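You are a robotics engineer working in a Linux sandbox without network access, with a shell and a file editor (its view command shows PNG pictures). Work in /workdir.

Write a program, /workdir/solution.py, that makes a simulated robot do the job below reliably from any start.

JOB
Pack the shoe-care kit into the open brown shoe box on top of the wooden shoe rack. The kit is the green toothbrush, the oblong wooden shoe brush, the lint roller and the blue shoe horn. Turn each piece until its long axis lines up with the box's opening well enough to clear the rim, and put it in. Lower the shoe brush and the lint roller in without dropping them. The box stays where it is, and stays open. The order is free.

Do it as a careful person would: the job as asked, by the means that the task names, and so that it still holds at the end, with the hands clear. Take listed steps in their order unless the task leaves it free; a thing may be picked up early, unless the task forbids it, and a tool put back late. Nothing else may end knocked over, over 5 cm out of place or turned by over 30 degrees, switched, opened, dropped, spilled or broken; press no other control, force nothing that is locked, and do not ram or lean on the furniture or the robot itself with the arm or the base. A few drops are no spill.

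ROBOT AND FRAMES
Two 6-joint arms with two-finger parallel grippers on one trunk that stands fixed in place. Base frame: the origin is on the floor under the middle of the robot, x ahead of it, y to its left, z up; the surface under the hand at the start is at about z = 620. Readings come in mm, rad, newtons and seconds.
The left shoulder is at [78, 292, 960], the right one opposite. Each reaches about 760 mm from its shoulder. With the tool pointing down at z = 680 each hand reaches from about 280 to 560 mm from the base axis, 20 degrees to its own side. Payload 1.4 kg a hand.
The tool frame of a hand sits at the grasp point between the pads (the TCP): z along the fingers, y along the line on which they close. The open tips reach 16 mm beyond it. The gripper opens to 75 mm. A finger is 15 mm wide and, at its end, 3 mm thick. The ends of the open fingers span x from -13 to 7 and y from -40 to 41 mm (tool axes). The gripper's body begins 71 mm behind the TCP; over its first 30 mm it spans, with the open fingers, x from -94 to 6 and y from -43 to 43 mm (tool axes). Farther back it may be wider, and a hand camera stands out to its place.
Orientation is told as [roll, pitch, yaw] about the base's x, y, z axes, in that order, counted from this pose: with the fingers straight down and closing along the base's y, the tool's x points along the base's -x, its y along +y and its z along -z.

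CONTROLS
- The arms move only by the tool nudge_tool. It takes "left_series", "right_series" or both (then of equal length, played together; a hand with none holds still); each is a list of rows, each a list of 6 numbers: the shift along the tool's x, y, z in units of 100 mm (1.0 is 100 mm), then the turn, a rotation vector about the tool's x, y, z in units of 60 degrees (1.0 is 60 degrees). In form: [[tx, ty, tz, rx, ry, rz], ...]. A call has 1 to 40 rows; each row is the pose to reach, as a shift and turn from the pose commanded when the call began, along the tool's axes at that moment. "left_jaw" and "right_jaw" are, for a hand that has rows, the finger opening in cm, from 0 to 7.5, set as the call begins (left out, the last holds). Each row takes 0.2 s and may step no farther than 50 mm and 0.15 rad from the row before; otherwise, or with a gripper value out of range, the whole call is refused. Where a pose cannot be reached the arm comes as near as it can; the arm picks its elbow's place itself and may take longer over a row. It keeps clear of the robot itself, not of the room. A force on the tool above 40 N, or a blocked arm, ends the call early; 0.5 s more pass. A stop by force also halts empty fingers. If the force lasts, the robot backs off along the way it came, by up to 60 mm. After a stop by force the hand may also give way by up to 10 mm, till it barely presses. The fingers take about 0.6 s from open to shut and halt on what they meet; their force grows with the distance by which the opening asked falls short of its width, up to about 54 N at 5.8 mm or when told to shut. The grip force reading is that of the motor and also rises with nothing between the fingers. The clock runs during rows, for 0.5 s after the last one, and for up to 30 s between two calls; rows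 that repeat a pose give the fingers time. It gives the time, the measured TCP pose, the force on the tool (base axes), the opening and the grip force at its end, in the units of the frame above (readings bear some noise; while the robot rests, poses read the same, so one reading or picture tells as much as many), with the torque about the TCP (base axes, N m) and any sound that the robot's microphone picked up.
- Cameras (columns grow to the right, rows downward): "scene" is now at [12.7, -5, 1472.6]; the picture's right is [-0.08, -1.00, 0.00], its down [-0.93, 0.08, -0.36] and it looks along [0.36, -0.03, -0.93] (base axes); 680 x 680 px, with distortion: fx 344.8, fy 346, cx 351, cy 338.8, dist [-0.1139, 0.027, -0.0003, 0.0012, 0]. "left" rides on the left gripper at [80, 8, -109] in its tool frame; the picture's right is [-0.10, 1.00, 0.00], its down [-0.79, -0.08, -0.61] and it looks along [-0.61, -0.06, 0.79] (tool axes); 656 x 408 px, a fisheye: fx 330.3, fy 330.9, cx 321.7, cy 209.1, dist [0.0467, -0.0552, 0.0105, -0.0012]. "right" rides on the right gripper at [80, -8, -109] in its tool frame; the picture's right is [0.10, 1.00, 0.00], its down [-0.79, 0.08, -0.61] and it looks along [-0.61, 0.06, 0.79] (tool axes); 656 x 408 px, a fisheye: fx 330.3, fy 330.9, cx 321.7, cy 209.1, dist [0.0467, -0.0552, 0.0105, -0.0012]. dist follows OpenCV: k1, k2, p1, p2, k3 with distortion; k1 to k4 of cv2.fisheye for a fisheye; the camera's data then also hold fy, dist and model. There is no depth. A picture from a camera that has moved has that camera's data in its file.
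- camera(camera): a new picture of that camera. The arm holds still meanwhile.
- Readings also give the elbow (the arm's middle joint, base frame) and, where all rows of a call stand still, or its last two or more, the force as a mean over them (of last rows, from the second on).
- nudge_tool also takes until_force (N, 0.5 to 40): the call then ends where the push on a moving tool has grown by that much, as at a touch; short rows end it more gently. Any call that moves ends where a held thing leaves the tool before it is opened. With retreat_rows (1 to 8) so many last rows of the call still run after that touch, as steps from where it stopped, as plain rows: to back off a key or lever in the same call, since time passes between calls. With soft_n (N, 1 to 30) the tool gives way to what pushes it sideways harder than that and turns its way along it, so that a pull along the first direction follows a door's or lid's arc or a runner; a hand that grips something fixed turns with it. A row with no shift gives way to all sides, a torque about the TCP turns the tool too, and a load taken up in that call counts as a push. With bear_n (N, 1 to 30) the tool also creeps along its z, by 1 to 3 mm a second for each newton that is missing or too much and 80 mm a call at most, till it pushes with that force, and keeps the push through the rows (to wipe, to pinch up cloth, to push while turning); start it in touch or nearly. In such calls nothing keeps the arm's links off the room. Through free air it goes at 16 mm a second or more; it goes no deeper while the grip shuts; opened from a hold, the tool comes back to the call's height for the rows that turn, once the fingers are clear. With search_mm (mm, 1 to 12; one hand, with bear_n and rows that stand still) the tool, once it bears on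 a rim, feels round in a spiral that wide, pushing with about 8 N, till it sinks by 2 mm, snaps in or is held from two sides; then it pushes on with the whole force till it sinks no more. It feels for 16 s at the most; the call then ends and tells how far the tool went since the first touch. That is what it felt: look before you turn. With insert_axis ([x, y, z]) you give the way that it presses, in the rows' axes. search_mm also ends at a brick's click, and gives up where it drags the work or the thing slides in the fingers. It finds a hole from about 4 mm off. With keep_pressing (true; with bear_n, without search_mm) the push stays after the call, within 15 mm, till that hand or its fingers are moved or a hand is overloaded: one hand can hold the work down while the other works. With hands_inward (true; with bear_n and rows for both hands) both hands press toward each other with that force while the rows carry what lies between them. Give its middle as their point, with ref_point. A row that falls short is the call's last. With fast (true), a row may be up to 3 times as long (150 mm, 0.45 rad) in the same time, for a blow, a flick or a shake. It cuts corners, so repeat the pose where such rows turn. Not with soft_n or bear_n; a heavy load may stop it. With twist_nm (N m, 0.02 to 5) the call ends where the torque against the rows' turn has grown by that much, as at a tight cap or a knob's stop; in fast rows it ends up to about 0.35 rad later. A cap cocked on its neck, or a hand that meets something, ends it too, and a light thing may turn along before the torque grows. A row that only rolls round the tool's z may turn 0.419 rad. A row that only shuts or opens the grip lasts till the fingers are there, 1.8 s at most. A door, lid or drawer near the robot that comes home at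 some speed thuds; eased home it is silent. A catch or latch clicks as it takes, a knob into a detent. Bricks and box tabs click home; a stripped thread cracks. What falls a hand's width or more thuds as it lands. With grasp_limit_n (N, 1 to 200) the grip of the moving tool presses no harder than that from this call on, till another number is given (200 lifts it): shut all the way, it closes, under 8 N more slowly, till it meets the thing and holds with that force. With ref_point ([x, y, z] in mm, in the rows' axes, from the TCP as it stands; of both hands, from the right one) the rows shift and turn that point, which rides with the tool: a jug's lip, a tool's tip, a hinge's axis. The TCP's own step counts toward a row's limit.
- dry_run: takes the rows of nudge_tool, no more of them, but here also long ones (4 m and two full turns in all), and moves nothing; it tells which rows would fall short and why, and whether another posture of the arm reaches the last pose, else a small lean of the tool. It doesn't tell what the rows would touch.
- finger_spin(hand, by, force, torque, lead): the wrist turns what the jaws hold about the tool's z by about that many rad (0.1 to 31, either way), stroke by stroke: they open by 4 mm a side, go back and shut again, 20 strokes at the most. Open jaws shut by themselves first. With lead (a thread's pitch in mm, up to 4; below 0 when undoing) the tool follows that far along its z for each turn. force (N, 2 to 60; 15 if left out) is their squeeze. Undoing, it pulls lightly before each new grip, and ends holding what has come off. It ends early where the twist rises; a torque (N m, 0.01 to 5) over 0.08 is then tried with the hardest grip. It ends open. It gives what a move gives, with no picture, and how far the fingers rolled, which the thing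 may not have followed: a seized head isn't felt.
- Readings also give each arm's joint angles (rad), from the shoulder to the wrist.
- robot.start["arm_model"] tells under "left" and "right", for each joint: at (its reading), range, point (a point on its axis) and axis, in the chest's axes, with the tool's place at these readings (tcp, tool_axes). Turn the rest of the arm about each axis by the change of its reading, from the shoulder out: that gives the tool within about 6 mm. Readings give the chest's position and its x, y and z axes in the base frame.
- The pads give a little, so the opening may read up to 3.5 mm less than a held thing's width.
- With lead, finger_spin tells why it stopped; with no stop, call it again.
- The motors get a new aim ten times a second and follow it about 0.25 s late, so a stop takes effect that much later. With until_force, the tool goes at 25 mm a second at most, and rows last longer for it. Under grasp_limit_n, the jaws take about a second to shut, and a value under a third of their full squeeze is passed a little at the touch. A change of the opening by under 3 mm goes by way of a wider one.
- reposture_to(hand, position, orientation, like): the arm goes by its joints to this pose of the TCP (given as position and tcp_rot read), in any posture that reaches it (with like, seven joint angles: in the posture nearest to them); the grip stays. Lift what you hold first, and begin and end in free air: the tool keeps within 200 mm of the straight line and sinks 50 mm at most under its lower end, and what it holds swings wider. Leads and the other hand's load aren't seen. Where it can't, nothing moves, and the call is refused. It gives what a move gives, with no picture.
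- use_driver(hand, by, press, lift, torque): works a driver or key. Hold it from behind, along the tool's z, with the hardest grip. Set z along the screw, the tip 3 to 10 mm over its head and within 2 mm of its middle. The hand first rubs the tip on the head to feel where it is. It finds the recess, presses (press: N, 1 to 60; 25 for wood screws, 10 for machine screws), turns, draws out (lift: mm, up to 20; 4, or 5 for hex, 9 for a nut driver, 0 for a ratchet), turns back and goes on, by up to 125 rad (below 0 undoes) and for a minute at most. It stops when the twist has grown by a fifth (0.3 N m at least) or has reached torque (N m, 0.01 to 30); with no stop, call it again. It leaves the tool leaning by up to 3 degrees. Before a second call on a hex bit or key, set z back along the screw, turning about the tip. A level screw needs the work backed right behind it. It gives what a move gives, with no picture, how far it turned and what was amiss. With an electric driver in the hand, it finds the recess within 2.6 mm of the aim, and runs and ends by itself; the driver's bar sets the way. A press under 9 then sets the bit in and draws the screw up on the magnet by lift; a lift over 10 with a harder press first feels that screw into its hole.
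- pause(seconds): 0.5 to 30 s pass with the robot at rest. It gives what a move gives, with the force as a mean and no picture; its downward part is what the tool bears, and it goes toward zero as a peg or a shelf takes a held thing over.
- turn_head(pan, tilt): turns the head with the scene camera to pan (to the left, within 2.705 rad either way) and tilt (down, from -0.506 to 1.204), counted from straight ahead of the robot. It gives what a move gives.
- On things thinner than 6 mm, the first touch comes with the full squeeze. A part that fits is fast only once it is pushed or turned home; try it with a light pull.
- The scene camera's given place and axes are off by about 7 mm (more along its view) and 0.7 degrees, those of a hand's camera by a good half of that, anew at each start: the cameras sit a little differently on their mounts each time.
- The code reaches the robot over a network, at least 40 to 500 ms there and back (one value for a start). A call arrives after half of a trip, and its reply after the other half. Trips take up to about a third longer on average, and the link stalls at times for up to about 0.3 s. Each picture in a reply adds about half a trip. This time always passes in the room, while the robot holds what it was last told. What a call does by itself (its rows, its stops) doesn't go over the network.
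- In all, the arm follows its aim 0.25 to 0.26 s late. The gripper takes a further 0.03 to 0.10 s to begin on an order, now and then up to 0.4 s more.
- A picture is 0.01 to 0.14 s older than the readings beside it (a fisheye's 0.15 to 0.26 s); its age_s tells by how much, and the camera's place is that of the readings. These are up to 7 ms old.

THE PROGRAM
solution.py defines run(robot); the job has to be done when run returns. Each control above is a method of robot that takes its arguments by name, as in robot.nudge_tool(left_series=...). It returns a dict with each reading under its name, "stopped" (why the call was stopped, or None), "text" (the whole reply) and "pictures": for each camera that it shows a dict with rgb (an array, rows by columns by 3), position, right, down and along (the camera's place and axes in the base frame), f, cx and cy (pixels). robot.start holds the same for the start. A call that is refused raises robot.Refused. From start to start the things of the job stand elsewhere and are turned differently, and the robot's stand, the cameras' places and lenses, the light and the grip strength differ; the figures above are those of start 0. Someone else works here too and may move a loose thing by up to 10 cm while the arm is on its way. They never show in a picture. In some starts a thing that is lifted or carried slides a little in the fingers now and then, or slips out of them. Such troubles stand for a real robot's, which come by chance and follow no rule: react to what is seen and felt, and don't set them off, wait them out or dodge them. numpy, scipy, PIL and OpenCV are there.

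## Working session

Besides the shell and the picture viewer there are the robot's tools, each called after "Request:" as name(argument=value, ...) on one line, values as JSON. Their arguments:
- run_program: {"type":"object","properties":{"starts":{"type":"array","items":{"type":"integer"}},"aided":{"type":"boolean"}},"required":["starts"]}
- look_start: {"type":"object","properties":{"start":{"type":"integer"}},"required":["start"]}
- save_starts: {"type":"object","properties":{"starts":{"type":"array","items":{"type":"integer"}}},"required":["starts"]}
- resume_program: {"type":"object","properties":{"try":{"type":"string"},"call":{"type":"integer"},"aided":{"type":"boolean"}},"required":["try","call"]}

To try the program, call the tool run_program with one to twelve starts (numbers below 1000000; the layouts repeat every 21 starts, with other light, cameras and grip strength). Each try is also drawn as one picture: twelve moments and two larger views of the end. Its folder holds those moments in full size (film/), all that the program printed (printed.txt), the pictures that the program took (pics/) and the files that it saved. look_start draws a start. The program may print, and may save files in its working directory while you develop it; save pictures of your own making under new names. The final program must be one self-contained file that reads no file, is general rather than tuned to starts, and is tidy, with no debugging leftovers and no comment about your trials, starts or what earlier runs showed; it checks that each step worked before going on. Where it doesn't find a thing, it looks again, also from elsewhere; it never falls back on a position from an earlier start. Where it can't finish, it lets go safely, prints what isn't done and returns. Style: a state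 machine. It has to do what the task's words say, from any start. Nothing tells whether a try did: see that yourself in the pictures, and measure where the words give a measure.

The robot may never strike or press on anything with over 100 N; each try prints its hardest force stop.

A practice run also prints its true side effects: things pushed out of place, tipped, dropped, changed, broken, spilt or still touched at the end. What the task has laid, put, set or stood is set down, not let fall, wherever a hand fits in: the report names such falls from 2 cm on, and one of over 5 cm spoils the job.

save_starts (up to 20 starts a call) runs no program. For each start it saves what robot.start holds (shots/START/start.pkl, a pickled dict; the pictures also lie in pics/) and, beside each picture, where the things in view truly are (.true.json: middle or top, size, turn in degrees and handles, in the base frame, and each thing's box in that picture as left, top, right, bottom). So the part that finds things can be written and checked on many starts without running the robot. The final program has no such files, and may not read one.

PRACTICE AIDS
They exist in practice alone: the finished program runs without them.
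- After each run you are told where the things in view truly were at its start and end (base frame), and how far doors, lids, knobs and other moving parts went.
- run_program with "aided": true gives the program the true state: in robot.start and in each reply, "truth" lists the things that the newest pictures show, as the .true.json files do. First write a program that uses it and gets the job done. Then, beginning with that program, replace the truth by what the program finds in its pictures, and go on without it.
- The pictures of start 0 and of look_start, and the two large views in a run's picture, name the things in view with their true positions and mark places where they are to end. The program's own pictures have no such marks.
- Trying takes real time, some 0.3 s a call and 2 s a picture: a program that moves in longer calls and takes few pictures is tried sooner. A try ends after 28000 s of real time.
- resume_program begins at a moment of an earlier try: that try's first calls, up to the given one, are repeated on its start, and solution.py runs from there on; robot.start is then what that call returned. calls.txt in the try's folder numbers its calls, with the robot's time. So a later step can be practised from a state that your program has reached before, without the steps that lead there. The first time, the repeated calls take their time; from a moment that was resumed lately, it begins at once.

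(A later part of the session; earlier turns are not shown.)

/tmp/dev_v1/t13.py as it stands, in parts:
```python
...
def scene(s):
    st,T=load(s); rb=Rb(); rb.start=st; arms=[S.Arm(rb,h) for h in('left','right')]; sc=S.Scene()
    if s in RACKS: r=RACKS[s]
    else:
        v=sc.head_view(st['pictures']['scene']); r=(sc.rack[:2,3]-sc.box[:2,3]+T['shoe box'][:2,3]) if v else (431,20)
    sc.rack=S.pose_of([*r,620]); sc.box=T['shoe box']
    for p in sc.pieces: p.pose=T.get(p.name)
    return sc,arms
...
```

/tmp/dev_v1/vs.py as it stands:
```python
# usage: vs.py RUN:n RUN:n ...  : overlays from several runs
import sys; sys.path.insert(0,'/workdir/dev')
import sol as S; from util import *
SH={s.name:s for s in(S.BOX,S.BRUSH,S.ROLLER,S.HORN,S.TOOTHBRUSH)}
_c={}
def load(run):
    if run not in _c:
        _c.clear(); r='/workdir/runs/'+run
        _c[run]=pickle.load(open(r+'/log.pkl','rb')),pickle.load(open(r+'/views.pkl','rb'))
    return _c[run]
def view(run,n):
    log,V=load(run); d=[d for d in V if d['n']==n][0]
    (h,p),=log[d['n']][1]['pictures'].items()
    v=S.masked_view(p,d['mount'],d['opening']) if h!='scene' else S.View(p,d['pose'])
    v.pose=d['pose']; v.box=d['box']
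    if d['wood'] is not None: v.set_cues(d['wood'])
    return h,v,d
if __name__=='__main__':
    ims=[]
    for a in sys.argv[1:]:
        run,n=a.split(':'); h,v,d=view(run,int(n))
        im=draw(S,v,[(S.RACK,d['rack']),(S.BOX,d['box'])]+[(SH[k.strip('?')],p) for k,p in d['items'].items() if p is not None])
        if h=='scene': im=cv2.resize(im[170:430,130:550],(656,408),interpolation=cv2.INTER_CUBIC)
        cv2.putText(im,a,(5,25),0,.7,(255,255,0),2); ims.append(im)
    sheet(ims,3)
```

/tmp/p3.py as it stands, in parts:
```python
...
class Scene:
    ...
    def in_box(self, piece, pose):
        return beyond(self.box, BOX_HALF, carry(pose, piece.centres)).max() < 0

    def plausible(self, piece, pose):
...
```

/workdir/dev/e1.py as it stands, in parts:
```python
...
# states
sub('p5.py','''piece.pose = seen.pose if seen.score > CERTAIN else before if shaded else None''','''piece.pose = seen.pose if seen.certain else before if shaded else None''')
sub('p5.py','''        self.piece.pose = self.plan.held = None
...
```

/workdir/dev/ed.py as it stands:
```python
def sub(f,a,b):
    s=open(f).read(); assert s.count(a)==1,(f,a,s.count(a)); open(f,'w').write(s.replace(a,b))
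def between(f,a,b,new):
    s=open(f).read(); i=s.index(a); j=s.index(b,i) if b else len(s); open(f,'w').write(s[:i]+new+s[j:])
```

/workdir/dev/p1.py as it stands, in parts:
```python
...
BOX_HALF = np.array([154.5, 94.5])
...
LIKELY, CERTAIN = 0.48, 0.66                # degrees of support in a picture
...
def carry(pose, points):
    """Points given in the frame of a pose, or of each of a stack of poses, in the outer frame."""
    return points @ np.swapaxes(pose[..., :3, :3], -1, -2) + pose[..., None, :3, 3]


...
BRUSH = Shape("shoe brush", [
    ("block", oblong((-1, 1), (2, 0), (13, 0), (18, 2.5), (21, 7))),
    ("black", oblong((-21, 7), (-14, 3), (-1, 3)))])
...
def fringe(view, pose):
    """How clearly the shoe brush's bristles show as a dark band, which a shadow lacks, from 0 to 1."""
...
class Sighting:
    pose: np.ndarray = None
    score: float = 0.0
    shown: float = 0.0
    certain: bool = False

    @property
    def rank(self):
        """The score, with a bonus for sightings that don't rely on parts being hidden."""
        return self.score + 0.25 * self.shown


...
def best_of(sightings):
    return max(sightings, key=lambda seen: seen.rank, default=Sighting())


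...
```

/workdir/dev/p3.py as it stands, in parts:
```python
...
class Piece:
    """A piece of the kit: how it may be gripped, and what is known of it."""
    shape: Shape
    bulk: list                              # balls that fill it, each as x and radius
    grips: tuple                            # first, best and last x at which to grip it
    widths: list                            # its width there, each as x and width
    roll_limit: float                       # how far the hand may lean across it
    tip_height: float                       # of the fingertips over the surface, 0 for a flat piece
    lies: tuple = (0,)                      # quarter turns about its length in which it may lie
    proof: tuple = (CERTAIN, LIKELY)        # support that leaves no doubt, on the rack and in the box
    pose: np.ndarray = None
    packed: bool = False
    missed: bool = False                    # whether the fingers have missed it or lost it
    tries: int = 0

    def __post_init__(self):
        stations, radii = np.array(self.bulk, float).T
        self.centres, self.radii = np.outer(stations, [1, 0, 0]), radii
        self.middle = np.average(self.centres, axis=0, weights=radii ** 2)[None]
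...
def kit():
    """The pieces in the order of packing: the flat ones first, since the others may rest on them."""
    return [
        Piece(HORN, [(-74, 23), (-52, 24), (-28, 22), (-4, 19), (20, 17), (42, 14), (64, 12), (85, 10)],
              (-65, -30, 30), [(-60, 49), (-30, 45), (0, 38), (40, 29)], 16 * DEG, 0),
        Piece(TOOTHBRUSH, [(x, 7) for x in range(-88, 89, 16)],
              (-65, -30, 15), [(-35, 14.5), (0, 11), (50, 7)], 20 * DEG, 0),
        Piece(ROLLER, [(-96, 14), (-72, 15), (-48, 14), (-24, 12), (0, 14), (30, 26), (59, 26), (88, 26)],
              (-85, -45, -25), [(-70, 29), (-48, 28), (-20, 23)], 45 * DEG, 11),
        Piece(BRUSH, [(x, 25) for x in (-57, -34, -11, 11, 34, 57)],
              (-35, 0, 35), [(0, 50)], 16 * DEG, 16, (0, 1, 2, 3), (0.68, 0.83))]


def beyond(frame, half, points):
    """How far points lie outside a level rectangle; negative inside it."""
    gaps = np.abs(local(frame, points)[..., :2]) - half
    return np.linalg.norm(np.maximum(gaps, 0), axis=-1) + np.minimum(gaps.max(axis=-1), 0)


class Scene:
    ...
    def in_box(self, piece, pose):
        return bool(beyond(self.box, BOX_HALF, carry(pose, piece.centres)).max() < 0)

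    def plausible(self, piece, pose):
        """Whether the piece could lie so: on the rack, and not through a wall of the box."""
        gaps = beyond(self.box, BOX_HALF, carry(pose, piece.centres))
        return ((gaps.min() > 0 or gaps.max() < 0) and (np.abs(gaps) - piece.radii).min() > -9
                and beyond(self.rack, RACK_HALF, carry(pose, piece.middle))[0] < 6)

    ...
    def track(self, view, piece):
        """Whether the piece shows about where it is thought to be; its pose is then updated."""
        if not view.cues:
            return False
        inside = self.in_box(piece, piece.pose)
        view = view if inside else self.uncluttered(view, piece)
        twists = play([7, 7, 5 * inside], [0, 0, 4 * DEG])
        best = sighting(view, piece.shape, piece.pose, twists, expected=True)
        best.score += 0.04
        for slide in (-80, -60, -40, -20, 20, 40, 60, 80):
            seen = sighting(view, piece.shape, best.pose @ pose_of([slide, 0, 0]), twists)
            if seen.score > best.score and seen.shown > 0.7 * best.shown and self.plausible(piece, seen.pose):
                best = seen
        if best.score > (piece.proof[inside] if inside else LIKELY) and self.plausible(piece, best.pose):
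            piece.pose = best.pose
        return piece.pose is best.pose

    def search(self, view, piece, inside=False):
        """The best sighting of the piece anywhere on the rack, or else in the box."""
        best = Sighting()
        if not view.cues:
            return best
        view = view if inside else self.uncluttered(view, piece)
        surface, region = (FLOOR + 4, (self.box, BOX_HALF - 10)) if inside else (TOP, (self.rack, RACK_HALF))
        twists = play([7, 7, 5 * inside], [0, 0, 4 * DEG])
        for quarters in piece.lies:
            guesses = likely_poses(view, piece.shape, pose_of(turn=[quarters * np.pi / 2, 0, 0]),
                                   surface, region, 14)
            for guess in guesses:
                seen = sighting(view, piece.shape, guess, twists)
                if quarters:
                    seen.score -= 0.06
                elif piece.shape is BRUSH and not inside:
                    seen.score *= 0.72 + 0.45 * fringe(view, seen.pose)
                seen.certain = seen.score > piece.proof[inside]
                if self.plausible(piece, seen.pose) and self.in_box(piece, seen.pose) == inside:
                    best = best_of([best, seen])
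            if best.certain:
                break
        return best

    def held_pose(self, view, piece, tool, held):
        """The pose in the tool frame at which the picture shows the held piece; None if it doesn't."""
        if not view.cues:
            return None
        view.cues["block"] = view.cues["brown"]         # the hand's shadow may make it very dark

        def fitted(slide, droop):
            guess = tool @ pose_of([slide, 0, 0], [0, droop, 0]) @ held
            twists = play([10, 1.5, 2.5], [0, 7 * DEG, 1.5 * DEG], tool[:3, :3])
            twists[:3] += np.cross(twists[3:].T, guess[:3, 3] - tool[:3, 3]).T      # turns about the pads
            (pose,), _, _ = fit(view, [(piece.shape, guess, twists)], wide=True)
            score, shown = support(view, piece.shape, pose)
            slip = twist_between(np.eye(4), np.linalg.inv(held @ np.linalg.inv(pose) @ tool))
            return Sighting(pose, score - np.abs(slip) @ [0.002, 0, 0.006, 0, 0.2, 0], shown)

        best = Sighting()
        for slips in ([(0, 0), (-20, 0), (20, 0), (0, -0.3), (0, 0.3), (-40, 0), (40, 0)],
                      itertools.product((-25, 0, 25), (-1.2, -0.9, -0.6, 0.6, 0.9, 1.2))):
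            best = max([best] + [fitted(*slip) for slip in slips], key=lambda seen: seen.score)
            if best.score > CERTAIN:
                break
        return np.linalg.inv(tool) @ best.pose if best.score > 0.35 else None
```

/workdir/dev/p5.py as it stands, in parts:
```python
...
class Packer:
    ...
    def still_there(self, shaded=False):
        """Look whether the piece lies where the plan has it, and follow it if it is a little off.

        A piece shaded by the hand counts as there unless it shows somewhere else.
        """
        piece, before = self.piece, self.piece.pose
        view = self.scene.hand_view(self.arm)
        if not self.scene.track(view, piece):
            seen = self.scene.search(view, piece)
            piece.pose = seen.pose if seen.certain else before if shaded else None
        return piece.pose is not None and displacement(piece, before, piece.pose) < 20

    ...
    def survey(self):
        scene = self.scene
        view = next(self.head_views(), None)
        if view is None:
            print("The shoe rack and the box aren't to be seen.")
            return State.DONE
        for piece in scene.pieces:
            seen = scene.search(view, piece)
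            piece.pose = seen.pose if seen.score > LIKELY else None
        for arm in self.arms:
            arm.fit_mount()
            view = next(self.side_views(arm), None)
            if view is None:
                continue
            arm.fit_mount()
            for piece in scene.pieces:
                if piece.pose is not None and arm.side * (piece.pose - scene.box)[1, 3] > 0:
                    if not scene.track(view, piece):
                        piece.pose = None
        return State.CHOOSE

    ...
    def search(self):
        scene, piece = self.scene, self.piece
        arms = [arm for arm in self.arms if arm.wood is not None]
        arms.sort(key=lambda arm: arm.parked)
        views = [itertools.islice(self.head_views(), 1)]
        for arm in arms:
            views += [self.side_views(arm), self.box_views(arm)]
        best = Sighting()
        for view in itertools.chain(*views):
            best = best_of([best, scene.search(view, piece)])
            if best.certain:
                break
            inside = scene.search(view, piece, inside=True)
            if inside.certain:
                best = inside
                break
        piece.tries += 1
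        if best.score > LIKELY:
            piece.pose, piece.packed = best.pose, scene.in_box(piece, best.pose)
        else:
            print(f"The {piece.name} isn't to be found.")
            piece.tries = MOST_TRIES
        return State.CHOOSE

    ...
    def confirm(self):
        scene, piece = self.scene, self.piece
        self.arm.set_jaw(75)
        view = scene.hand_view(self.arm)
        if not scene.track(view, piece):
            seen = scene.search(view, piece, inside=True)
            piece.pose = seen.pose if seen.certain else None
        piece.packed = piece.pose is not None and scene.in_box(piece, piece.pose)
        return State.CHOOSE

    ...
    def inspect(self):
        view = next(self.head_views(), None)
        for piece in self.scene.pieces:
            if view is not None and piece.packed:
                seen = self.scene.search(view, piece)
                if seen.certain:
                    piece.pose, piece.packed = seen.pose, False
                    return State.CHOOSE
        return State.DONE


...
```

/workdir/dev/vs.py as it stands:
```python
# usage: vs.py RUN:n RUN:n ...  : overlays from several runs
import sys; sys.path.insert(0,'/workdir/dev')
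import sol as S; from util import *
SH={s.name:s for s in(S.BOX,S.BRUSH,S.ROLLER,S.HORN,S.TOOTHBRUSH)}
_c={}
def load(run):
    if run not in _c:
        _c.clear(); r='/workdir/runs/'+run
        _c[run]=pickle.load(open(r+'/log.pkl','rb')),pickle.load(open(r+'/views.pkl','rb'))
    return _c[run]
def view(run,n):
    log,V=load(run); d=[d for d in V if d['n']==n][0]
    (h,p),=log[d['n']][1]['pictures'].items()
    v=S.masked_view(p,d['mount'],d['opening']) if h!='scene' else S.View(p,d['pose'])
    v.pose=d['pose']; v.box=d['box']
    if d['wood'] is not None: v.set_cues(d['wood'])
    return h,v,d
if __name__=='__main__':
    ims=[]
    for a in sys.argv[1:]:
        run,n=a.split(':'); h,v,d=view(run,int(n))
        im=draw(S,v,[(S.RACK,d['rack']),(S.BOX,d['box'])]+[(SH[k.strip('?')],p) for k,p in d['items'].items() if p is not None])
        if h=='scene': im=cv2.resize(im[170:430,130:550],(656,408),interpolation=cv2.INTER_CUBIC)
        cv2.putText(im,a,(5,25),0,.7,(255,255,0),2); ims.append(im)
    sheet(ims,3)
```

View /tmp/a.png

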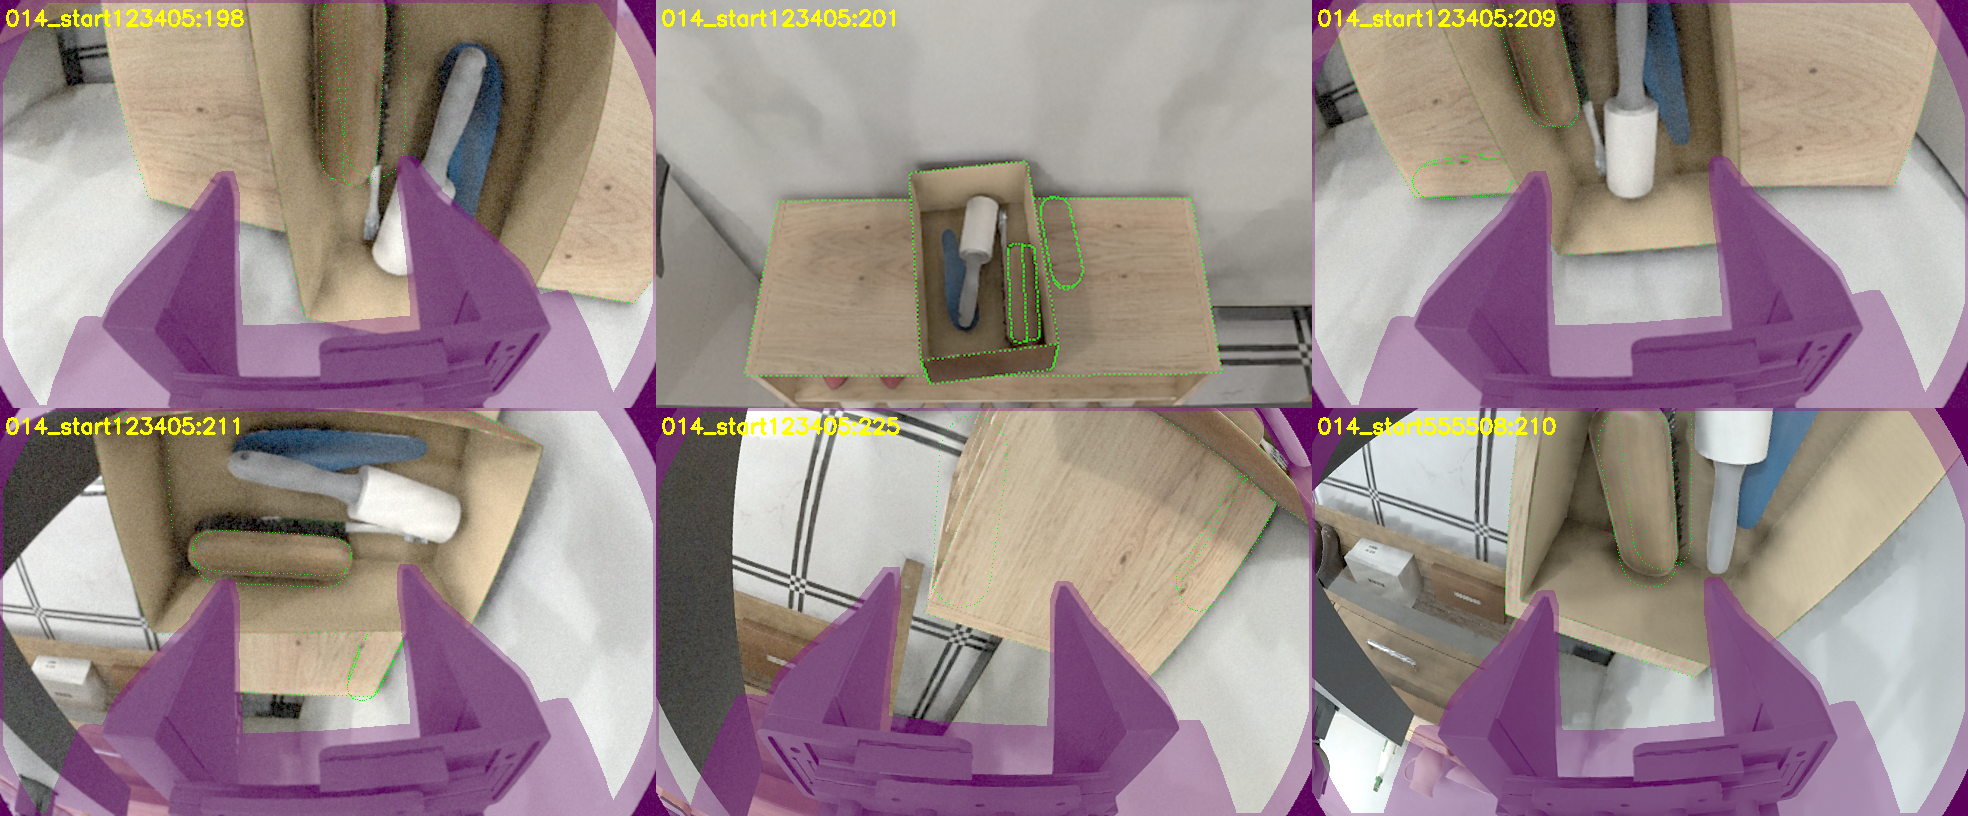

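```bash
cd /workdir/dev && cat > e3.py <<'EOF'
from ed import *
sub('p1.py','''    certain: bool = False
''','')
sub('p3.py','''    proof: tuple = (CERTAIN, LIKELY)        # support that leaves no doubt, on the rack and in the box
''','''    contrast: float = 0.1                   # added to its support in the box, if card can't pass for it
''')
sub('p3.py','(0, 1, 2, 3), (0.68, 0.83))]','(0, 1, 2, 3), -0.17)]')
sub('p3.py','''        if best.score > (piece.proof[inside] if inside else LIKELY) and self.plausible(piece, best.pose):''',
'''        if best.score + inside * piece.contrast > LIKELY and self.plausible(piece, best.pose):''')
sub('p3.py','''                if quarters:
                    seen.score -= 0.06
                elif piece.shape is BRUSH and not inside:
                    seen.score *= 0.72 + 0.45 * fringe(view, seen.pose)
                seen.certain = seen.score > piece.proof[inside]
''','''                if piece.shape is BRUSH and not (inside or quarters):
                    seen.score *= 0.72 + 0.45 * fringe(view, seen.pose)
                seen.score += inside * piece.contrast - 0.06 * bool(quarters)
''')
sub('p3.py','if best.certain:','if best.score > CERTAIN:')
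sub('p3.py','''        return bool(beyond(self.box, BOX_HALF, carry(pose, piece.centres)).max() < 0)
''','''        return beyond(self.box, BOX_HALF, carry(pose, piece.centres)).max() < 0
''')
sub('p5.py','seen.pose if seen.certain else before','seen.pose if seen.score > CERTAIN else before')
sub('p5.py','''        for view in itertools.chain(*views):
            best = best_of([best, scene.search(view, piece)])
            if best.certain:
                break
            inside = scene.search(view, piece, inside=True)
            if inside.certain:
                best = inside
                break
''','''        for seen in (scene.search(view, piece, inside)
                     for view in itertools.chain(*views) for inside in (False, True)):
            best = max(best, seen, key=lambda each: each.score)
            if best.score > CERTAIN:
                break
''')
sub('p5.py','seen.pose if seen.certain else None','seen.pose if seen.score > LIKELY else None')
sub('p5.py','if seen.certain:','if seen.score > CERTAIN:')
EOF
python e3.py && ./build.sh inject && grep -n "certain\|proof" p?.py; cd ..; grep -v "learn\|jaw" runs/014_start250006/trace.txt | cut -c1-170 | awk -F'[][ ]' '$2>=152 && $2<=185' | grep -v "  view" | head -50;  grep -v "learn\|jaw" runs/014_start20003/trace.txt | cut -c1-170 | grep "shoe brush" | head
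```

```text
1738 ../solution.py
p1.py:82:    """Twists that span a pose's uncertainty: these shifts along, and turns about, the given axes."""
p1.py:414:    state, certainty = np.zeros(ends[-1]), np.eye(ends[-1])
p1.py:447:            certainty = rates.T @ (weights[:, None] * rates) + np.eye(len(state))
p1.py:448:            change = np.linalg.solve(certainty, rates.T @ (weights * gaps) - state)
p1.py:450:    return current_poses(), state[:ends[0]], np.linalg.inv(certainty)[:ends[0], :ends[0]]
[152 t192]   move l 1 [357  30 678  12   1  14] ok err [-0.7  1.5  0.8] sag [ 1.7 -0.8  1.7] w 42.2
[153 t194]   move l 1 [356  31 802  12   1  14] ok err [ 2.8 -1.1 -1.2] sag [-1.2  0.2  2.9] w 42.2
[153 t194] CONFIRM 
[155 t196]   track lint roller False [402  44 651  15] 0.17/1.00 truth [417.0, 87.0, 650.0] 6.0 tilt 54
[155 t196]   search lint roller inside [410  78 653   9] 0.31/1.00 truth [417.0, 87.0, 650.0] 6.0 tilt 54
[155 t196] CHOOSE 
[155 t196] SEARCH 
[156 t200]   move l 1 [280 410 960   0   0   0] ok err [-0.9 -0.1  1.1] sag [-0.2  0.3  1.8] w 75.0
[158 t201]   head rack [427  11 620   0] 0.82 box [392  10 620  11] 0.79 truth [394.0, 17.0, 678.0] -169.0 tilt 0
[158 t201]   search lint roller  [584 383 646 167] 0.21/1.00 truth [417.0, 87.0, 650.0] 6.0 tilt 54
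[158 t201]   search lint roller inside [413  79 653   7] 0.59/1.00 truth [417.0, 87.0, 650.0] 6.0 tilt 54
[158 t201] CHOOSE 
[158 t201] APPROACH shoe brush l lane 0 strain 0.23 grip [-8.  1. -0. 12.] spot [-40. -18.   0.  -3.   1.]
[160 t209]   move l 2 [ 327  288  792    0   -1 -101] ok err [-2.1 -0.3  1.7] sag [1.8 0.6 0.1] w 75.0
[161 t209]   track shoe brush True [329 292 641  81] 0.62/0.83 truth [336.0, 303.0, 641.0] -99.0 tilt 0
[161 t209] DESCEND shoe brush l lane 0 strain 0.22 grip [-1. -0.  2. 12.] spot [-46. -17.   0.  -2.   0.]
[163 t211]   move l 1 [329 289 792   2   0 -99] ok err [2.  1.1 0.2] sag [-0.2 -0.5 -0.2] w 75.0
[168 t217]   feel [329 289 697   2   0 -99] ok err [-0.2 -0.4 -0.6] w 75.0
[169 t217]   track shoe brush True [323 238 641  81] 0.83/0.90 truth [330.0, 246.0, 641.0] -100.0 tilt 0
[169 t217] BACK_OFF 
[171 t220]   move l 1 [329 288 712   2   0 -99] ok err [-2.3 -1.2 -0.1] sag [ 2.1  0.8 -0. ] w 75.0
[172 t222]   move l 1 [327 287 802   1   0 -99] ok err [ 2.2 -0.4  0.6] sag [-0.   1.1 -0.7] w 75.0
[174 t223]   track shoe brush True [323 237 641  81] 0.75/1.00 truth [330.0, 246.0, 641.0] -100.0 tilt 0
[174 t223] CHOOSE 
[174 t223] APPROACH shoe brush l lane 0 strain 0.24 grip [-8.  1.  3. 12.] spot [-46. -16.   1.  -2.   0.]
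[176 t232]   move l 1 [323 230 792  -2   1  81] ok err [-1.4  1.1  0.2] sag [ 1.3  0.  -0.9] w 75.0
[177 t232]   track shoe brush True [322 237 641  80] 0.80/1.00 truth [330.0, 246.0, 641.0] -100.0 tilt 0
[177 t232] DESCEND shoe brush l lane 0 strain 0.23 grip [-1. -0.  1. 12.] spot [-46. -15.   0.  -1.   0.]
[179 t234]   move l 1 [322 237 792  -1   0  80] ok err [ 0.3  0.6 -0.2] sag [ 1.1 -0.5 -0.7] w 75.0
[184 t240]   feel [322 237 697  -1   0  80] ok err [ 0.6 -0.1 -0.4] w 75.0
[185 t240]   track shoe brush True [322 238 641  80] 0.86/0.93 truth [330.0, 246.0, 641.0] -100.0 tilt 0
[4 t6]   search shoe brush  [400 330 641 106] 0.98/1.00 truth [401.0, 323.0, 641.0] 105.0 tilt 0
[7 t12]   track shoe brush True [397 329 641 105] 0.77/1.00 truth [401.0, 323.0, 641.0] 105.0 tilt 0
[155 t202] APPROACH shoe brush l lane 0 strain 0.23 grip [ 4.  0. -6. 13.] spot [ -1. -14. -17.   1.  -2.]
[158 t209]   track shoe brush True [398 329 641 105] 0.79/0.81 truth [401.0, 323.0, 641.0] 105.0 tilt 0
[158 t209] DESCEND shoe brush l lane 0 strain 0.22 grip [ 4.  0. -6. 13.] spot [  3. -15. -17.   1.  -1.]
[166 t217]   track shoe brush True [396 330 641 105] 0.82/0.91 truth [401.0, 323.0, 641.0] 105.0 tilt 0
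[172 t222]   track shoe brush True [396 331 641 106] 0.78/0.80 truth [401.0, 323.0, 641.0] 105.0 tilt 0
[175 t227]   held shoe brush  change [ 1.  -0.5 -1.1] [ 0.   0.5 -0.2] 0.81/0.45 [395 331 800 105] truth [400.0, 321.0, 797.0] 105.0 tilt 1
[177 t231]   held shoe brush  change [-0.3  0.4 -0.6] [-0.1  1.4  0.4] 0.89/0.50 [464  60 795 157] truth [469.0, 50.0, 791.0] 157.0 tilt 3
[177 t231] LOWER shoe brush l lane 0 strain 0.20 grip [ 4.  0. -6. 13.] spot [  2. -17. -16.   3.  -0.]
```

```bash
cd /workdir; grep -h -A5 CONFIRM runs/01[234]*/trace.txt | grep "track" | awk '{for(i=1;i<=NF;i++) if($i ~ /^[01]\.[0-9][0-9]\/[01]/) print $4, $5, $i}' | sed 's/True//;s/False//' | awk '{k=$1" "($1=="toothbrush"?"":$2); split($NF,a,"/"); s[k]=s[k]" "a[1]} END{for(k in s) print k, s[k]}' | while read l; do echo $l | tr ' ' '\n' | sort | tr '\n' ' '; echo; done; grep -A6 CONFIRM runs/014_start20003/trace.txt | grep roller | cut -c1-150; cd dev; python vs.py 014_start250006:155 014_start250006:158 014_start20003:$(grep -A4 CONFIRM ../runs/014_start20003/trace.txt | grep "track lint" | sed 's/^\[\([0-9]*\).*/\1/')
```

```text
0.01 0.85 0.85 0.89 0.90 0.90 0.91 0.91 0.92 0.92 0.92 0.92 0.92 0.92 0.92 0.93 0.93 0.93 0.93 0.93 0.93 0.93 0.93 0.93 0.93 0.93 0.93 0.93 0.93 0.93 0.94 0.94 horn shoe 
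0.78 0.82 0.83 0.83 0.84 0.84 0.84 0.85 0.85 0.87 0.88 0.88 0.89 0.89 0.89 0.90 0.90 0.90 0.90 0.90 0.90 0.90 0.91 0.91 0.91 0.91 0.91 0.92 0.92 0.93 toothbrush 
0.28 0.32 0.44 0.50 0.53 0.58 0.85 0.85 0.87 0.87 0.87 0.87 0.88 0.88 0.88 0.89 0.90 0.90 0.91 0.91 0.91 0.91 0.91 0.92 0.92 0.92 0.92 0.92 0.93 0.93 0.93 0.94 brush shoe 
0.04 0.05 0.08 0.10 0.12 0.17 0.17 0.48 0.54 0.57 0.57 0.57 0.59 0.62 0.69 0.70 0.70 0.71 0.73 0.76 0.78 0.79 0.80 0.81 0.82 0.82 0.83 0.86 0.87 0.87 0.88 0.88 lint roller 
[108 t136] APPROACH lint roller l lane 1 strain 0.41 grip [-39.  -4.  -9.  11.] spot [ 17.  32.   5. -14.  -1.]
[152 t196]   track lint roller False [447   6 651 179] 0.10/0.59 truth [449.0, -32.0, 650.0] 173.0 tilt 54
[152 t196]   search lint roller inside [463 103 653  -7] 0.17/0.75 truth [449.0, -32.0, 650.0] 173.0 tilt 54
```

View /tmp/a.png

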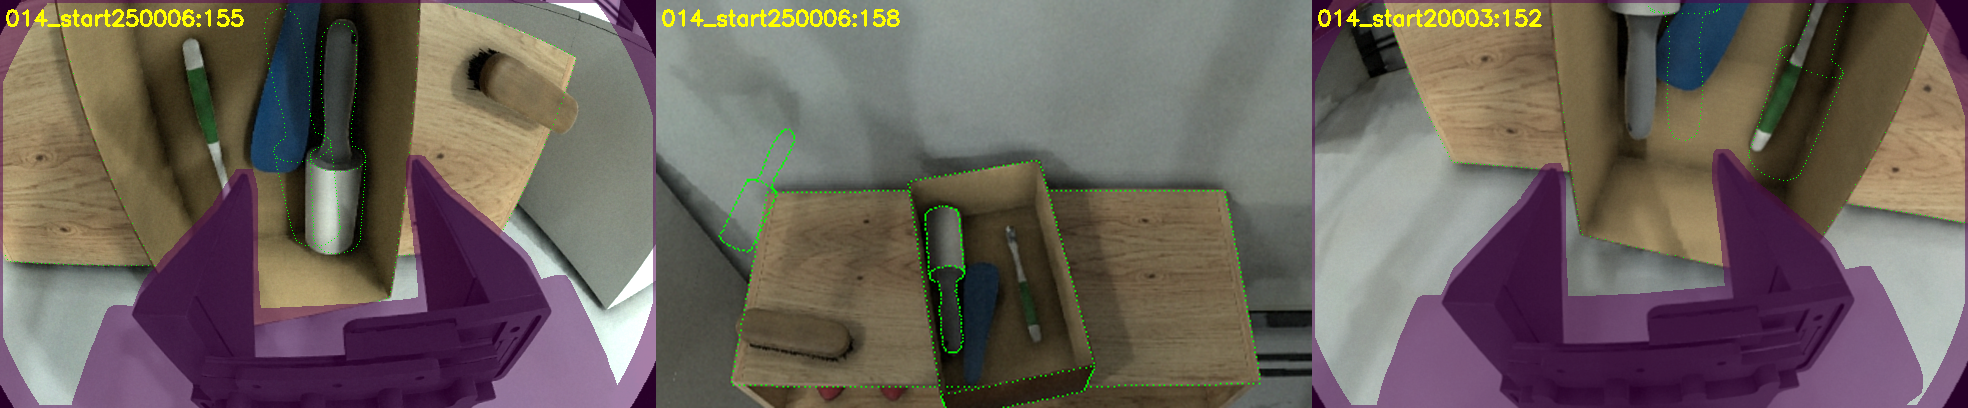

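Request:
run_program(starts=[30,32,34,40,41,42,43,44,45,46,47,48], aided=true)

```text
start 30: the program ran to its end; ended at 390 s after 236 calls; force stops 0; side effects: shoe brush was dropped, not set down; picture: runs/015_start30/film.png
truly, at the start (base frame, mm): shoe brush middle [340.0, 278.0, 641.0], turned 27.0 degrees; shoe box middle [421.0, 23.0, 678.0], turned -174.0 degrees; lint roller middle [463.0, 305.0, 646.0], turned -90.0 degrees; shoe horn middle [311.0, -278.0, 628.0], turned -2.0 degrees; toothbrush middle [446.0, -297.0, 628.0], turned 79.0 degrees
truly, at the end (base frame, mm): shoe brush middle [351.0, 68.0, 649.0], turned 14.0 degrees; shoe box middle [420.0, 24.0, 678.0], turned -174.0 degrees; lint roller middle [451.0, -18.0, 650.0], turned 22.0 degrees; shoe horn middle [414.0, 31.0, 632.0], turned -55.0 degrees; toothbrush middle [454.0, -43.0, 629.0], turned 12.0 degrees; bunch of keys middle [342.0, 740.0, 803.0], turned -60.0 degrees
INJECT {'toothbrush': ('carry', 0.28, 'drop'), 'shoe brush': ('carry', 0.7, 'drop')}
The toothbrush has slipped out of the fingers.
The shoe brush has slipped out of the fingers.
The kit is packed.
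surv choo | horn desc back choo | horn OK |brush desc grip lift carr back choo sear choo |brush OK |oller OK |brush desc grip lift carr back choo sear choo insp calls 236 t 389.0 real 495

start 32: the program ran to its end; ended at 281 s after 192 calls; force stops 0; side effects: toothbrush was dropped, not set down; toothbrush was let fall 13 cm into its place; picture: runs/015_start32/film.png
truly, at the start (base frame, mm): shoe brush middle [401.0, 323.0, 641.0], turned 105.0 degrees; shoe box middle [467.0, 33.0, 678.0], turned 173.0 degrees; lint roller middle [513.0, 305.0, 646.0], turned -90.0 degrees; shoe horn middle [353.0, -247.0, 628.0], turned -4.0 degrees; toothbrush middle [516.0, -177.0, 628.0], turned 180.0 degrees
truly, at the end (base frame, mm): shoe brush middle [448.0, 56.0, 655.0], turned 163.0 degrees; shoe box middle [466.0, 29.0, 678.0], turned 173.0 degrees; lint roller middle [437.0, -8.0, 650.0], turned -177.0 degrees; shoe horn middle [475.0, 16.0, 632.0], turned -122.0 degrees; toothbrush middle [479.0, 84.0, 632.0], turned 168.0 degrees; bunch of keys middle [392.0, 740.0, 803.0], turned -60.0 degrees
INJECT {'lint roller': ('lift', 0.42, 'weak'), 'toothbrush': ('lower', 0.55, 'drop')}
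The toothbrush has slipped out of the fingers.
The kit is packed.
surv choo | horn OK |brush desc grip lift carr lowe back choo sear choo |oller OK |brush OK insp calls 192 t 280.7 real 375

start 34: the program ran to its end; ended at 488 s after 363 calls; force stops 0; side effects: none; picture: runs/015_start34/film.png
truly, at the start (base frame, mm): shoe brush middle [366.0, 377.0, 641.0], turned 76.0 degrees; shoe box middle [426.0, 55.0, 678.0], turned 3.0 degrees; lint roller middle [496.0, 339.0, 646.0], turned -99.0 degrees; shoe horn middle [335.0, -205.0, 628.0], turned 25.0 degrees; toothbrush middle [498.0, -150.0, 628.0], turned 42.0 degrees
truly, at the end (base frame, mm): shoe brush middle [410.0, 41.0, 645.0], turned 3.0 degrees; shoe box middle [426.0, 59.0, 678.0], turned 4.0 degrees; lint roller middle [410.0, 106.0, 650.0], turned 174.0 degrees; shoe horn middle [485.0, -53.0, 628.0], turned -80.0 degrees; toothbrush middle [462.0, 101.0, 632.0], turned 20.0 degrees
INJECT {'shoe brush': ('lift', 0.64, 'weak'), 'shoe horn': ('carry', 0.42, 'drop')}
The shoe horn has slipped out of the fingers.
Not packed: shoe horn, shoe brush.
surv choo | horn desc back choo | horn desc grip lift carr back choo sear choo | horn desc grip back choo sear choo | horn desc grip back choo sear choo |brush OK |oller OK |brush OK | horn desc grip back choo insp choo |brush choo |brush desc back choo sear choo |brush choo |brush desc back choo |brush desc back choo |brush desc back choo insp calls 363 t 487.6 real 606

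start 40: the program ran to its end; ended at 309 s after 223 calls; force stops 0; side effects: shoe brush was dropped, not set down; picture: runs/015_start40/film.png
truly, at the start (base frame, mm): shoe brush middle [332.0, 296.0, 641.0], turned 123.0 degrees; shoe box middle [404.0, 42.0, 678.0], turned -171.0 degrees; lint roller middle [463.0, 305.0, 646.0], turned -90.0 degrees; shoe horn middle [330.0, -279.0, 628.0], turned -161.0 degrees; toothbrush middle [451.0, -280.0, 628.0], turned -88.0 degrees
truly, at the end (base frame, mm): shoe brush middle [350.0, 32.0, 648.0], turned -179.0 degrees; shoe box middle [403.0, 44.0, 678.0], turned -171.0 degrees; lint roller middle [430.0, 117.0, 650.0], turned 2.0 degrees; shoe horn middle [374.0, 81.0, 633.0], turned 82.0 degrees; toothbrush middle [401.0, -1.0, 632.0], turned 17.0 degrees; bunch of keys middle [342.0, 740.0, 803.0], turned -60.0 degrees
INJECT {'toothbrush': ('carry', 0.74, 'drop'), 'shoe brush': ('lower', 0.72, 'drop')}
The toothbrush has slipped out of the fingers.
The shoe brush has slipped out of the fingers.
The kit is packed.
surv choo | horn OK |brush desc grip lift carr back choo sear choo |brush OK |oller OK |brush desc grip lift carr lowe back choo sear choo insp calls 223 t 308.3 real 408

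start 41: the program ran to its end; ended at 328 s after 206 calls; force stops 0; side effects: shoe brush was dropped, not set down; picture: runs/015_start41/film.png
truly, at the start (base frame, mm): shoe brush middle [376.0, 314.0, 641.0], turned 123.0 degrees; shoe box middle [430.0, 20.0, 678.0], turned -90.0 degrees; lint roller middle [504.0, 318.0, 646.0], turned 91.0 degrees; shoe horn middle [395.0, -233.0, 628.0], turned 180.0 degrees; toothbrush middle [491.0, -279.0, 628.0], turned -60.0 degrees
truly, at the end (base frame, mm): shoe brush middle [446.0, 119.0, 701.0], turned 94.0 degrees; shoe box middle [429.0, 20.0, 678.0], turned -90.0 degrees; lint roller middle [403.0, 27.0, 655.0], turned 113.0 degrees; shoe horn middle [414.0, 28.0, 634.0], turned -155.0 degrees; toothbrush middle [484.0, 40.0, 632.0], turned 90.0 degrees
INJECT {'shoe brush': ('carry', 0.79, 'drop'), 'lint roller': ('lift', 0.3, 'weak')}
The shoe brush has slipped out of the fingers.
The kit is packed.
surv choo | horn OK |brush OK |oller OK |brush desc grip lift carr back choo sear choo insp calls 206 t 327.5 real 507

start 42: the program ran to its end; ended at 398 s after 234 calls; force stops 0; side effects: toothbrush was dropped, not set down; toothbrush was let fall 14 cm into its place; picture: runs/015_start42/film.png
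truly, at the start (base frame, mm): shoe brush middle [343.0, 274.0, 641.0], turned -89.0 degrees; shoe box middle [421.0, -67.0, 678.0], turned 178.0 degrees; lint roller middle [461.0, 230.0, 646.0], turned 60.0 degrees; shoe horn middle [487.0, -281.0, 628.0], turned -176.0 degrees; toothbrush middle [325.0, -344.0, 628.0], turned 107.0 degrees
truly, at the end (base frame, mm): shoe brush middle [381.0, -82.0, 648.0], turned 175.0 degrees; shoe box middle [419.0, -97.0, 678.0], turned 178.0 degrees; lint roller middle [420.0, -155.0, 649.0], turned 169.0 degrees; shoe horn middle [449.0, -65.0, 634.0], turned 70.0 degrees; toothbrush middle [388.0, -131.0, 632.0], turned -167.0 degrees; bunch of keys middle [342.0, 690.0, 803.0], turned -60.0 degrees; right low cupboard door middle [181.0, 712.0, 640.0], turned to 0.0 degrees (shut 0.0, open 108.0)
truly, parts that move: right low cupboard door turns from 0 (shut) to 108 (open) degrees: 0 at the start, 0 to 0 on the way, 0 at the end
INJECT {'lint roller': ('carry', 0.33, 'weak'), 'toothbrush': ('lower', 0.85, 'drop')}
The toothbrush has slipped out of the fingers.
The lint roller has slipped out of the fingers.
The kit is packed.
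surv choo | horn OK |brush desc back choo |brush desc grip lift carr lowe back choo sear choo |oller desc grip lift carr back choo sear choo |brush OK |oller OK insp calls 234 t 397.5 real 516

start 43: the program ran to its end; ended at 382 s after 279 calls; force stops 0; side effects: none; picture: runs/015_start43/film.png
truly, at the start (base frame, mm): shoe brush middle [336.0, 303.0, 641.0], turned -99.0 degrees; shoe box middle [396.0, 19.0, 678.0], turned -169.0 degrees; lint roller middle [495.0, 317.0, 646.0], turned -99.0 degrees; shoe horn middle [404.0, -264.0, 628.0], turned -180.0 degrees; toothbrush middle [310.0, -254.0, 628.0], turned 54.0 degrees
truly, at the end (base frame, mm): shoe brush middle [409.0, 44.0, 655.0], turned 9.0 degrees; shoe box middle [396.0, 21.0, 678.0], turned -169.0 degrees; lint roller middle [392.0, -11.0, 657.0], turned -173.0 degrees; shoe horn middle [402.0, -8.0, 633.0], turned 116.0 degrees; toothbrush middle [396.0, 63.0, 632.0], turned 11.0 degrees; bunch of keys middle [342.0, 740.0, 803.0], turned -60.0 degrees
INJECT {'shoe horn': ('lift', 0.48, 'drop'), 'lint roller': ('carry', 0.35, 'drop')}
The shoe horn has slipped out of the fingers.
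The lint roller has slipped out of the fingers.
The kit is packed.
surv choo | horn desc back choo | horn desc grip lift back choo sear choo | horn OK |brush OK |oller desc grip lift carr back choo sear choo |oller OK |brush OK insp calls 279 t 381.9 real 510

start 44: the program ran to its end; ended at 351 s after 248 calls; force stops 0; side effects: shoe box was pushed out of place; picture: runs/015_start44/film.png
truly, at the start (base frame, mm): shoe brush middle [341.0, 338.0, 641.0], turned -7.0 degrees; shoe box middle [430.0, 20.0, 678.0], turned -90.0 degrees; lint roller middle [463.0, 305.0, 646.0], turned -90.0 degrees; shoe horn middle [310.0, -281.0, 628.0], turned 18.0 degrees; toothbrush middle [517.0, -310.0, 628.0], turned 37.0 degrees
truly, at the end (base frame, mm): shoe brush middle [343.0, 387.0, 641.0], turned 27.0 degrees; shoe box middle [471.0, 221.0, 678.0], turned -92.0 degrees; lint roller middle [401.0, 347.0, 730.0], turned 0.0 degrees; shoe horn middle [517.0, 173.0, 632.0], turned -173.0 degrees; toothbrush middle [484.0, 277.0, 632.0], turned 86.0 degrees
INJECT {'toothbrush': ('lower', 0.71, 'drop'), 'lint roller': ('carry', 0.6, 'weak')}
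The toothbrush has slipped out of the fingers.
The lint roller isn't to be found.
Not packed: lint roller, shoe brush.
surv choo | horn OK |brush desc grip lift carr lowe back choo sear choo |oller desc grip lift carr lowe carr lowe carr lowe carr lowe carr put_ back choo sear choo |brush back choo |brush back choo |brush back choo |brush back choo |brush back choo |brush back choo |brush back choo |brush back choo insp calls 248 t 351.3 real 521

start 45: the program ran to its end; ended at 398 s after 232 calls; force stops 0; side effects: lint roller was dropped, not set down; picture: runs/015_start45/film.png
truly, at the start (base frame, mm): shoe brush middle [344.0, 275.0, 641.0], turned 71.0 degrees; shoe box middle [430.0, 20.0, 678.0], turned -90.0 degrees; lint roller middle [555.0, 308.0, 646.0], turned -97.0 degrees; shoe horn middle [395.0, -233.0, 628.0], turned 180.0 degrees; toothbrush middle [506.0, -278.0, 628.0], turned -51.0 degrees
truly, at the end (base frame, mm): shoe brush middle [475.0, 63.0, 648.0], turned -92.0 degrees; shoe box middle [427.0, 20.0, 678.0], turned -90.0 degrees; lint roller middle [407.0, 32.0, 649.0], turned 109.0 degrees; shoe horn middle [481.0, -40.0, 633.0], turned -19.0 degrees; toothbrush middle [379.0, 59.0, 632.0], turned 91.0 degrees; bunch of keys middle [342.0, 740.0, 803.0], turned -60.0 degrees
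INJECT {'lint roller': ('carry', 0.82, 'drop'), 'shoe horn': ('lift', 0.42, 'drop')}
The shoe horn has slipped out of the fingers.
The lint roller has slipped out of the fingers.
The kit is packed.
surv choo | horn desc back choo | horn desc grip lift back choo sear choo | horn OK |brush OK |oller desc grip lift carr back choo sear choo |brush OK insp calls 232 t 397.6 real 485

start 46: the program ran to its end; ended at 319 s after 236 calls; force stops 0; side effects: shoe horn was dropped, not set down; shoe horn was let fall 14 cm into its place; picture: runs/015_start46/film.png
truly, at the start (base frame, mm): shoe brush middle [336.0, 311.0, 641.0], turned -61.0 degrees; shoe box middle [415.0, 28.0, 678.0], turned 166.0 degrees; lint roller middle [516.0, 322.0, 646.0], turned -129.0 degrees; shoe horn middle [339.0, -212.0, 628.0], turned -6.0 degrees; toothbrush middle [483.0, -222.0, 628.0], turned 14.0 degrees
truly, at the end (base frame, mm): shoe brush middle [423.0, 53.0, 652.0], turned -21.0 degrees; shoe box middle [415.0, 28.0, 678.0], turned 166.0 degrees; lint roller middle [398.0, -37.0, 650.0], turned 165.0 degrees; shoe horn middle [396.0, 12.0, 632.0], turned 51.0 degrees; toothbrush middle [459.0, 63.0, 632.0], turned -13.0 degrees; bunch of keys middle [342.0, 740.0, 803.0], turned -60.0 degrees
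INJECT {'toothbrush': ('lift', 0.44, 'drop'), 'shoe horn': ('carry', 0.9, 'drop')}
The shoe horn has slipped out of the fingers.
The toothbrush has slipped out of the fingers.
The kit is packed.
surv choo | horn desc grip lift carr back choo sear choo |brush desc back choo |brush desc grip lift back choo sear choo |brush OK |oller OK |brush OK insp calls 236 t 318.4 real 424

start 47: the program ran to its end; ended at 332 s after 224 calls; force stops 0; side effects: shoe brush was dropped, not set down; picture: runs/015_start47/film.png
truly, at the start (base frame, mm): shoe brush middle [351.0, 296.0, 641.0], turned 94.0 degrees; shoe box middle [432.0, -14.0, 678.0], turned -1.0 degrees; lint roller middle [463.0, 305.0, 646.0], turned -90.0 degrees; shoe horn middle [346.0, -254.0, 628.0], turned 16.0 degrees; toothbrush middle [489.0, -294.0, 628.0], turned -78.0 degrees
truly, at the end (base frame, mm): shoe brush middle [389.0, 11.0, 645.0], turned -4.0 degrees; shoe box middle [431.0, -17.0, 678.0], turned -1.0 degrees; lint roller middle [459.0, -56.0, 650.0], turned -6.0 degrees; shoe horn middle [414.0, 58.0, 634.0], turned 86.0 degrees; toothbrush middle [396.0, -48.0, 632.0], turned -166.0 degrees; bunch of keys middle [342.0, 740.0, 803.0], turned -60.0 degrees
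INJECT {'shoe brush': ('lower', 0.76, 'drop'), 'shoe horn': ('lift', 0.25, 'drop')}
The shoe horn has slipped out of the fingers.
The shoe brush has slipped out of the fingers.
The kit is packed.
surv choo | horn desc grip lift back choo sear choo | horn OK |brush OK |oller OK |brush desc grip lift carr lowe back choo sear choo insp calls 224 t 331.1 real 431

start 48: the program ran to its end; ended at 334 s after 188 calls; force stops 0; side effects: lint roller was dropped, not set down; picture: runs/015_start48/film.png
truly, at the start (base frame, mm): shoe brush middle [370.0, 328.0, 641.0], turned -82.0 degrees; shoe box middle [430.0, 20.0, 678.0], turned -90.0 degrees; lint roller middle [463.0, 305.0, 646.0], turned -90.0 degrees; shoe horn middle [324.0, -257.0, 628.0], turned -5.0 degrees; toothbrush middle [509.0, -284.0, 628.0], turned -131.0 degrees
truly, at the end (base frame, mm): shoe brush middle [415.0, 24.0, 655.0], turned 113.0 degrees; shoe box middle [433.0, 21.0, 678.0], turned -90.0 degrees; lint roller middle [490.0, 45.0, 650.0], turned 85.0 degrees; shoe horn middle [454.0, -24.0, 632.0], turned -157.0 degrees; toothbrush middle [390.0, 56.0, 632.0], turned -83.0 degrees; bunch of keys middle [342.0, 740.0, 803.0], turned -60.0 degrees
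INJECT {'lint roller': ('lower', 0.47, 'drop'), 'shoe brush': ('lift', 0.5, 'weak')}
The lint roller has slipped out of the fingers.
The kit is packed.
surv choo | horn OK |brush OK |oller desc grip lift carr lowe back choo sear choo |brush OK insp calls 188 t 333.6 real 422
```

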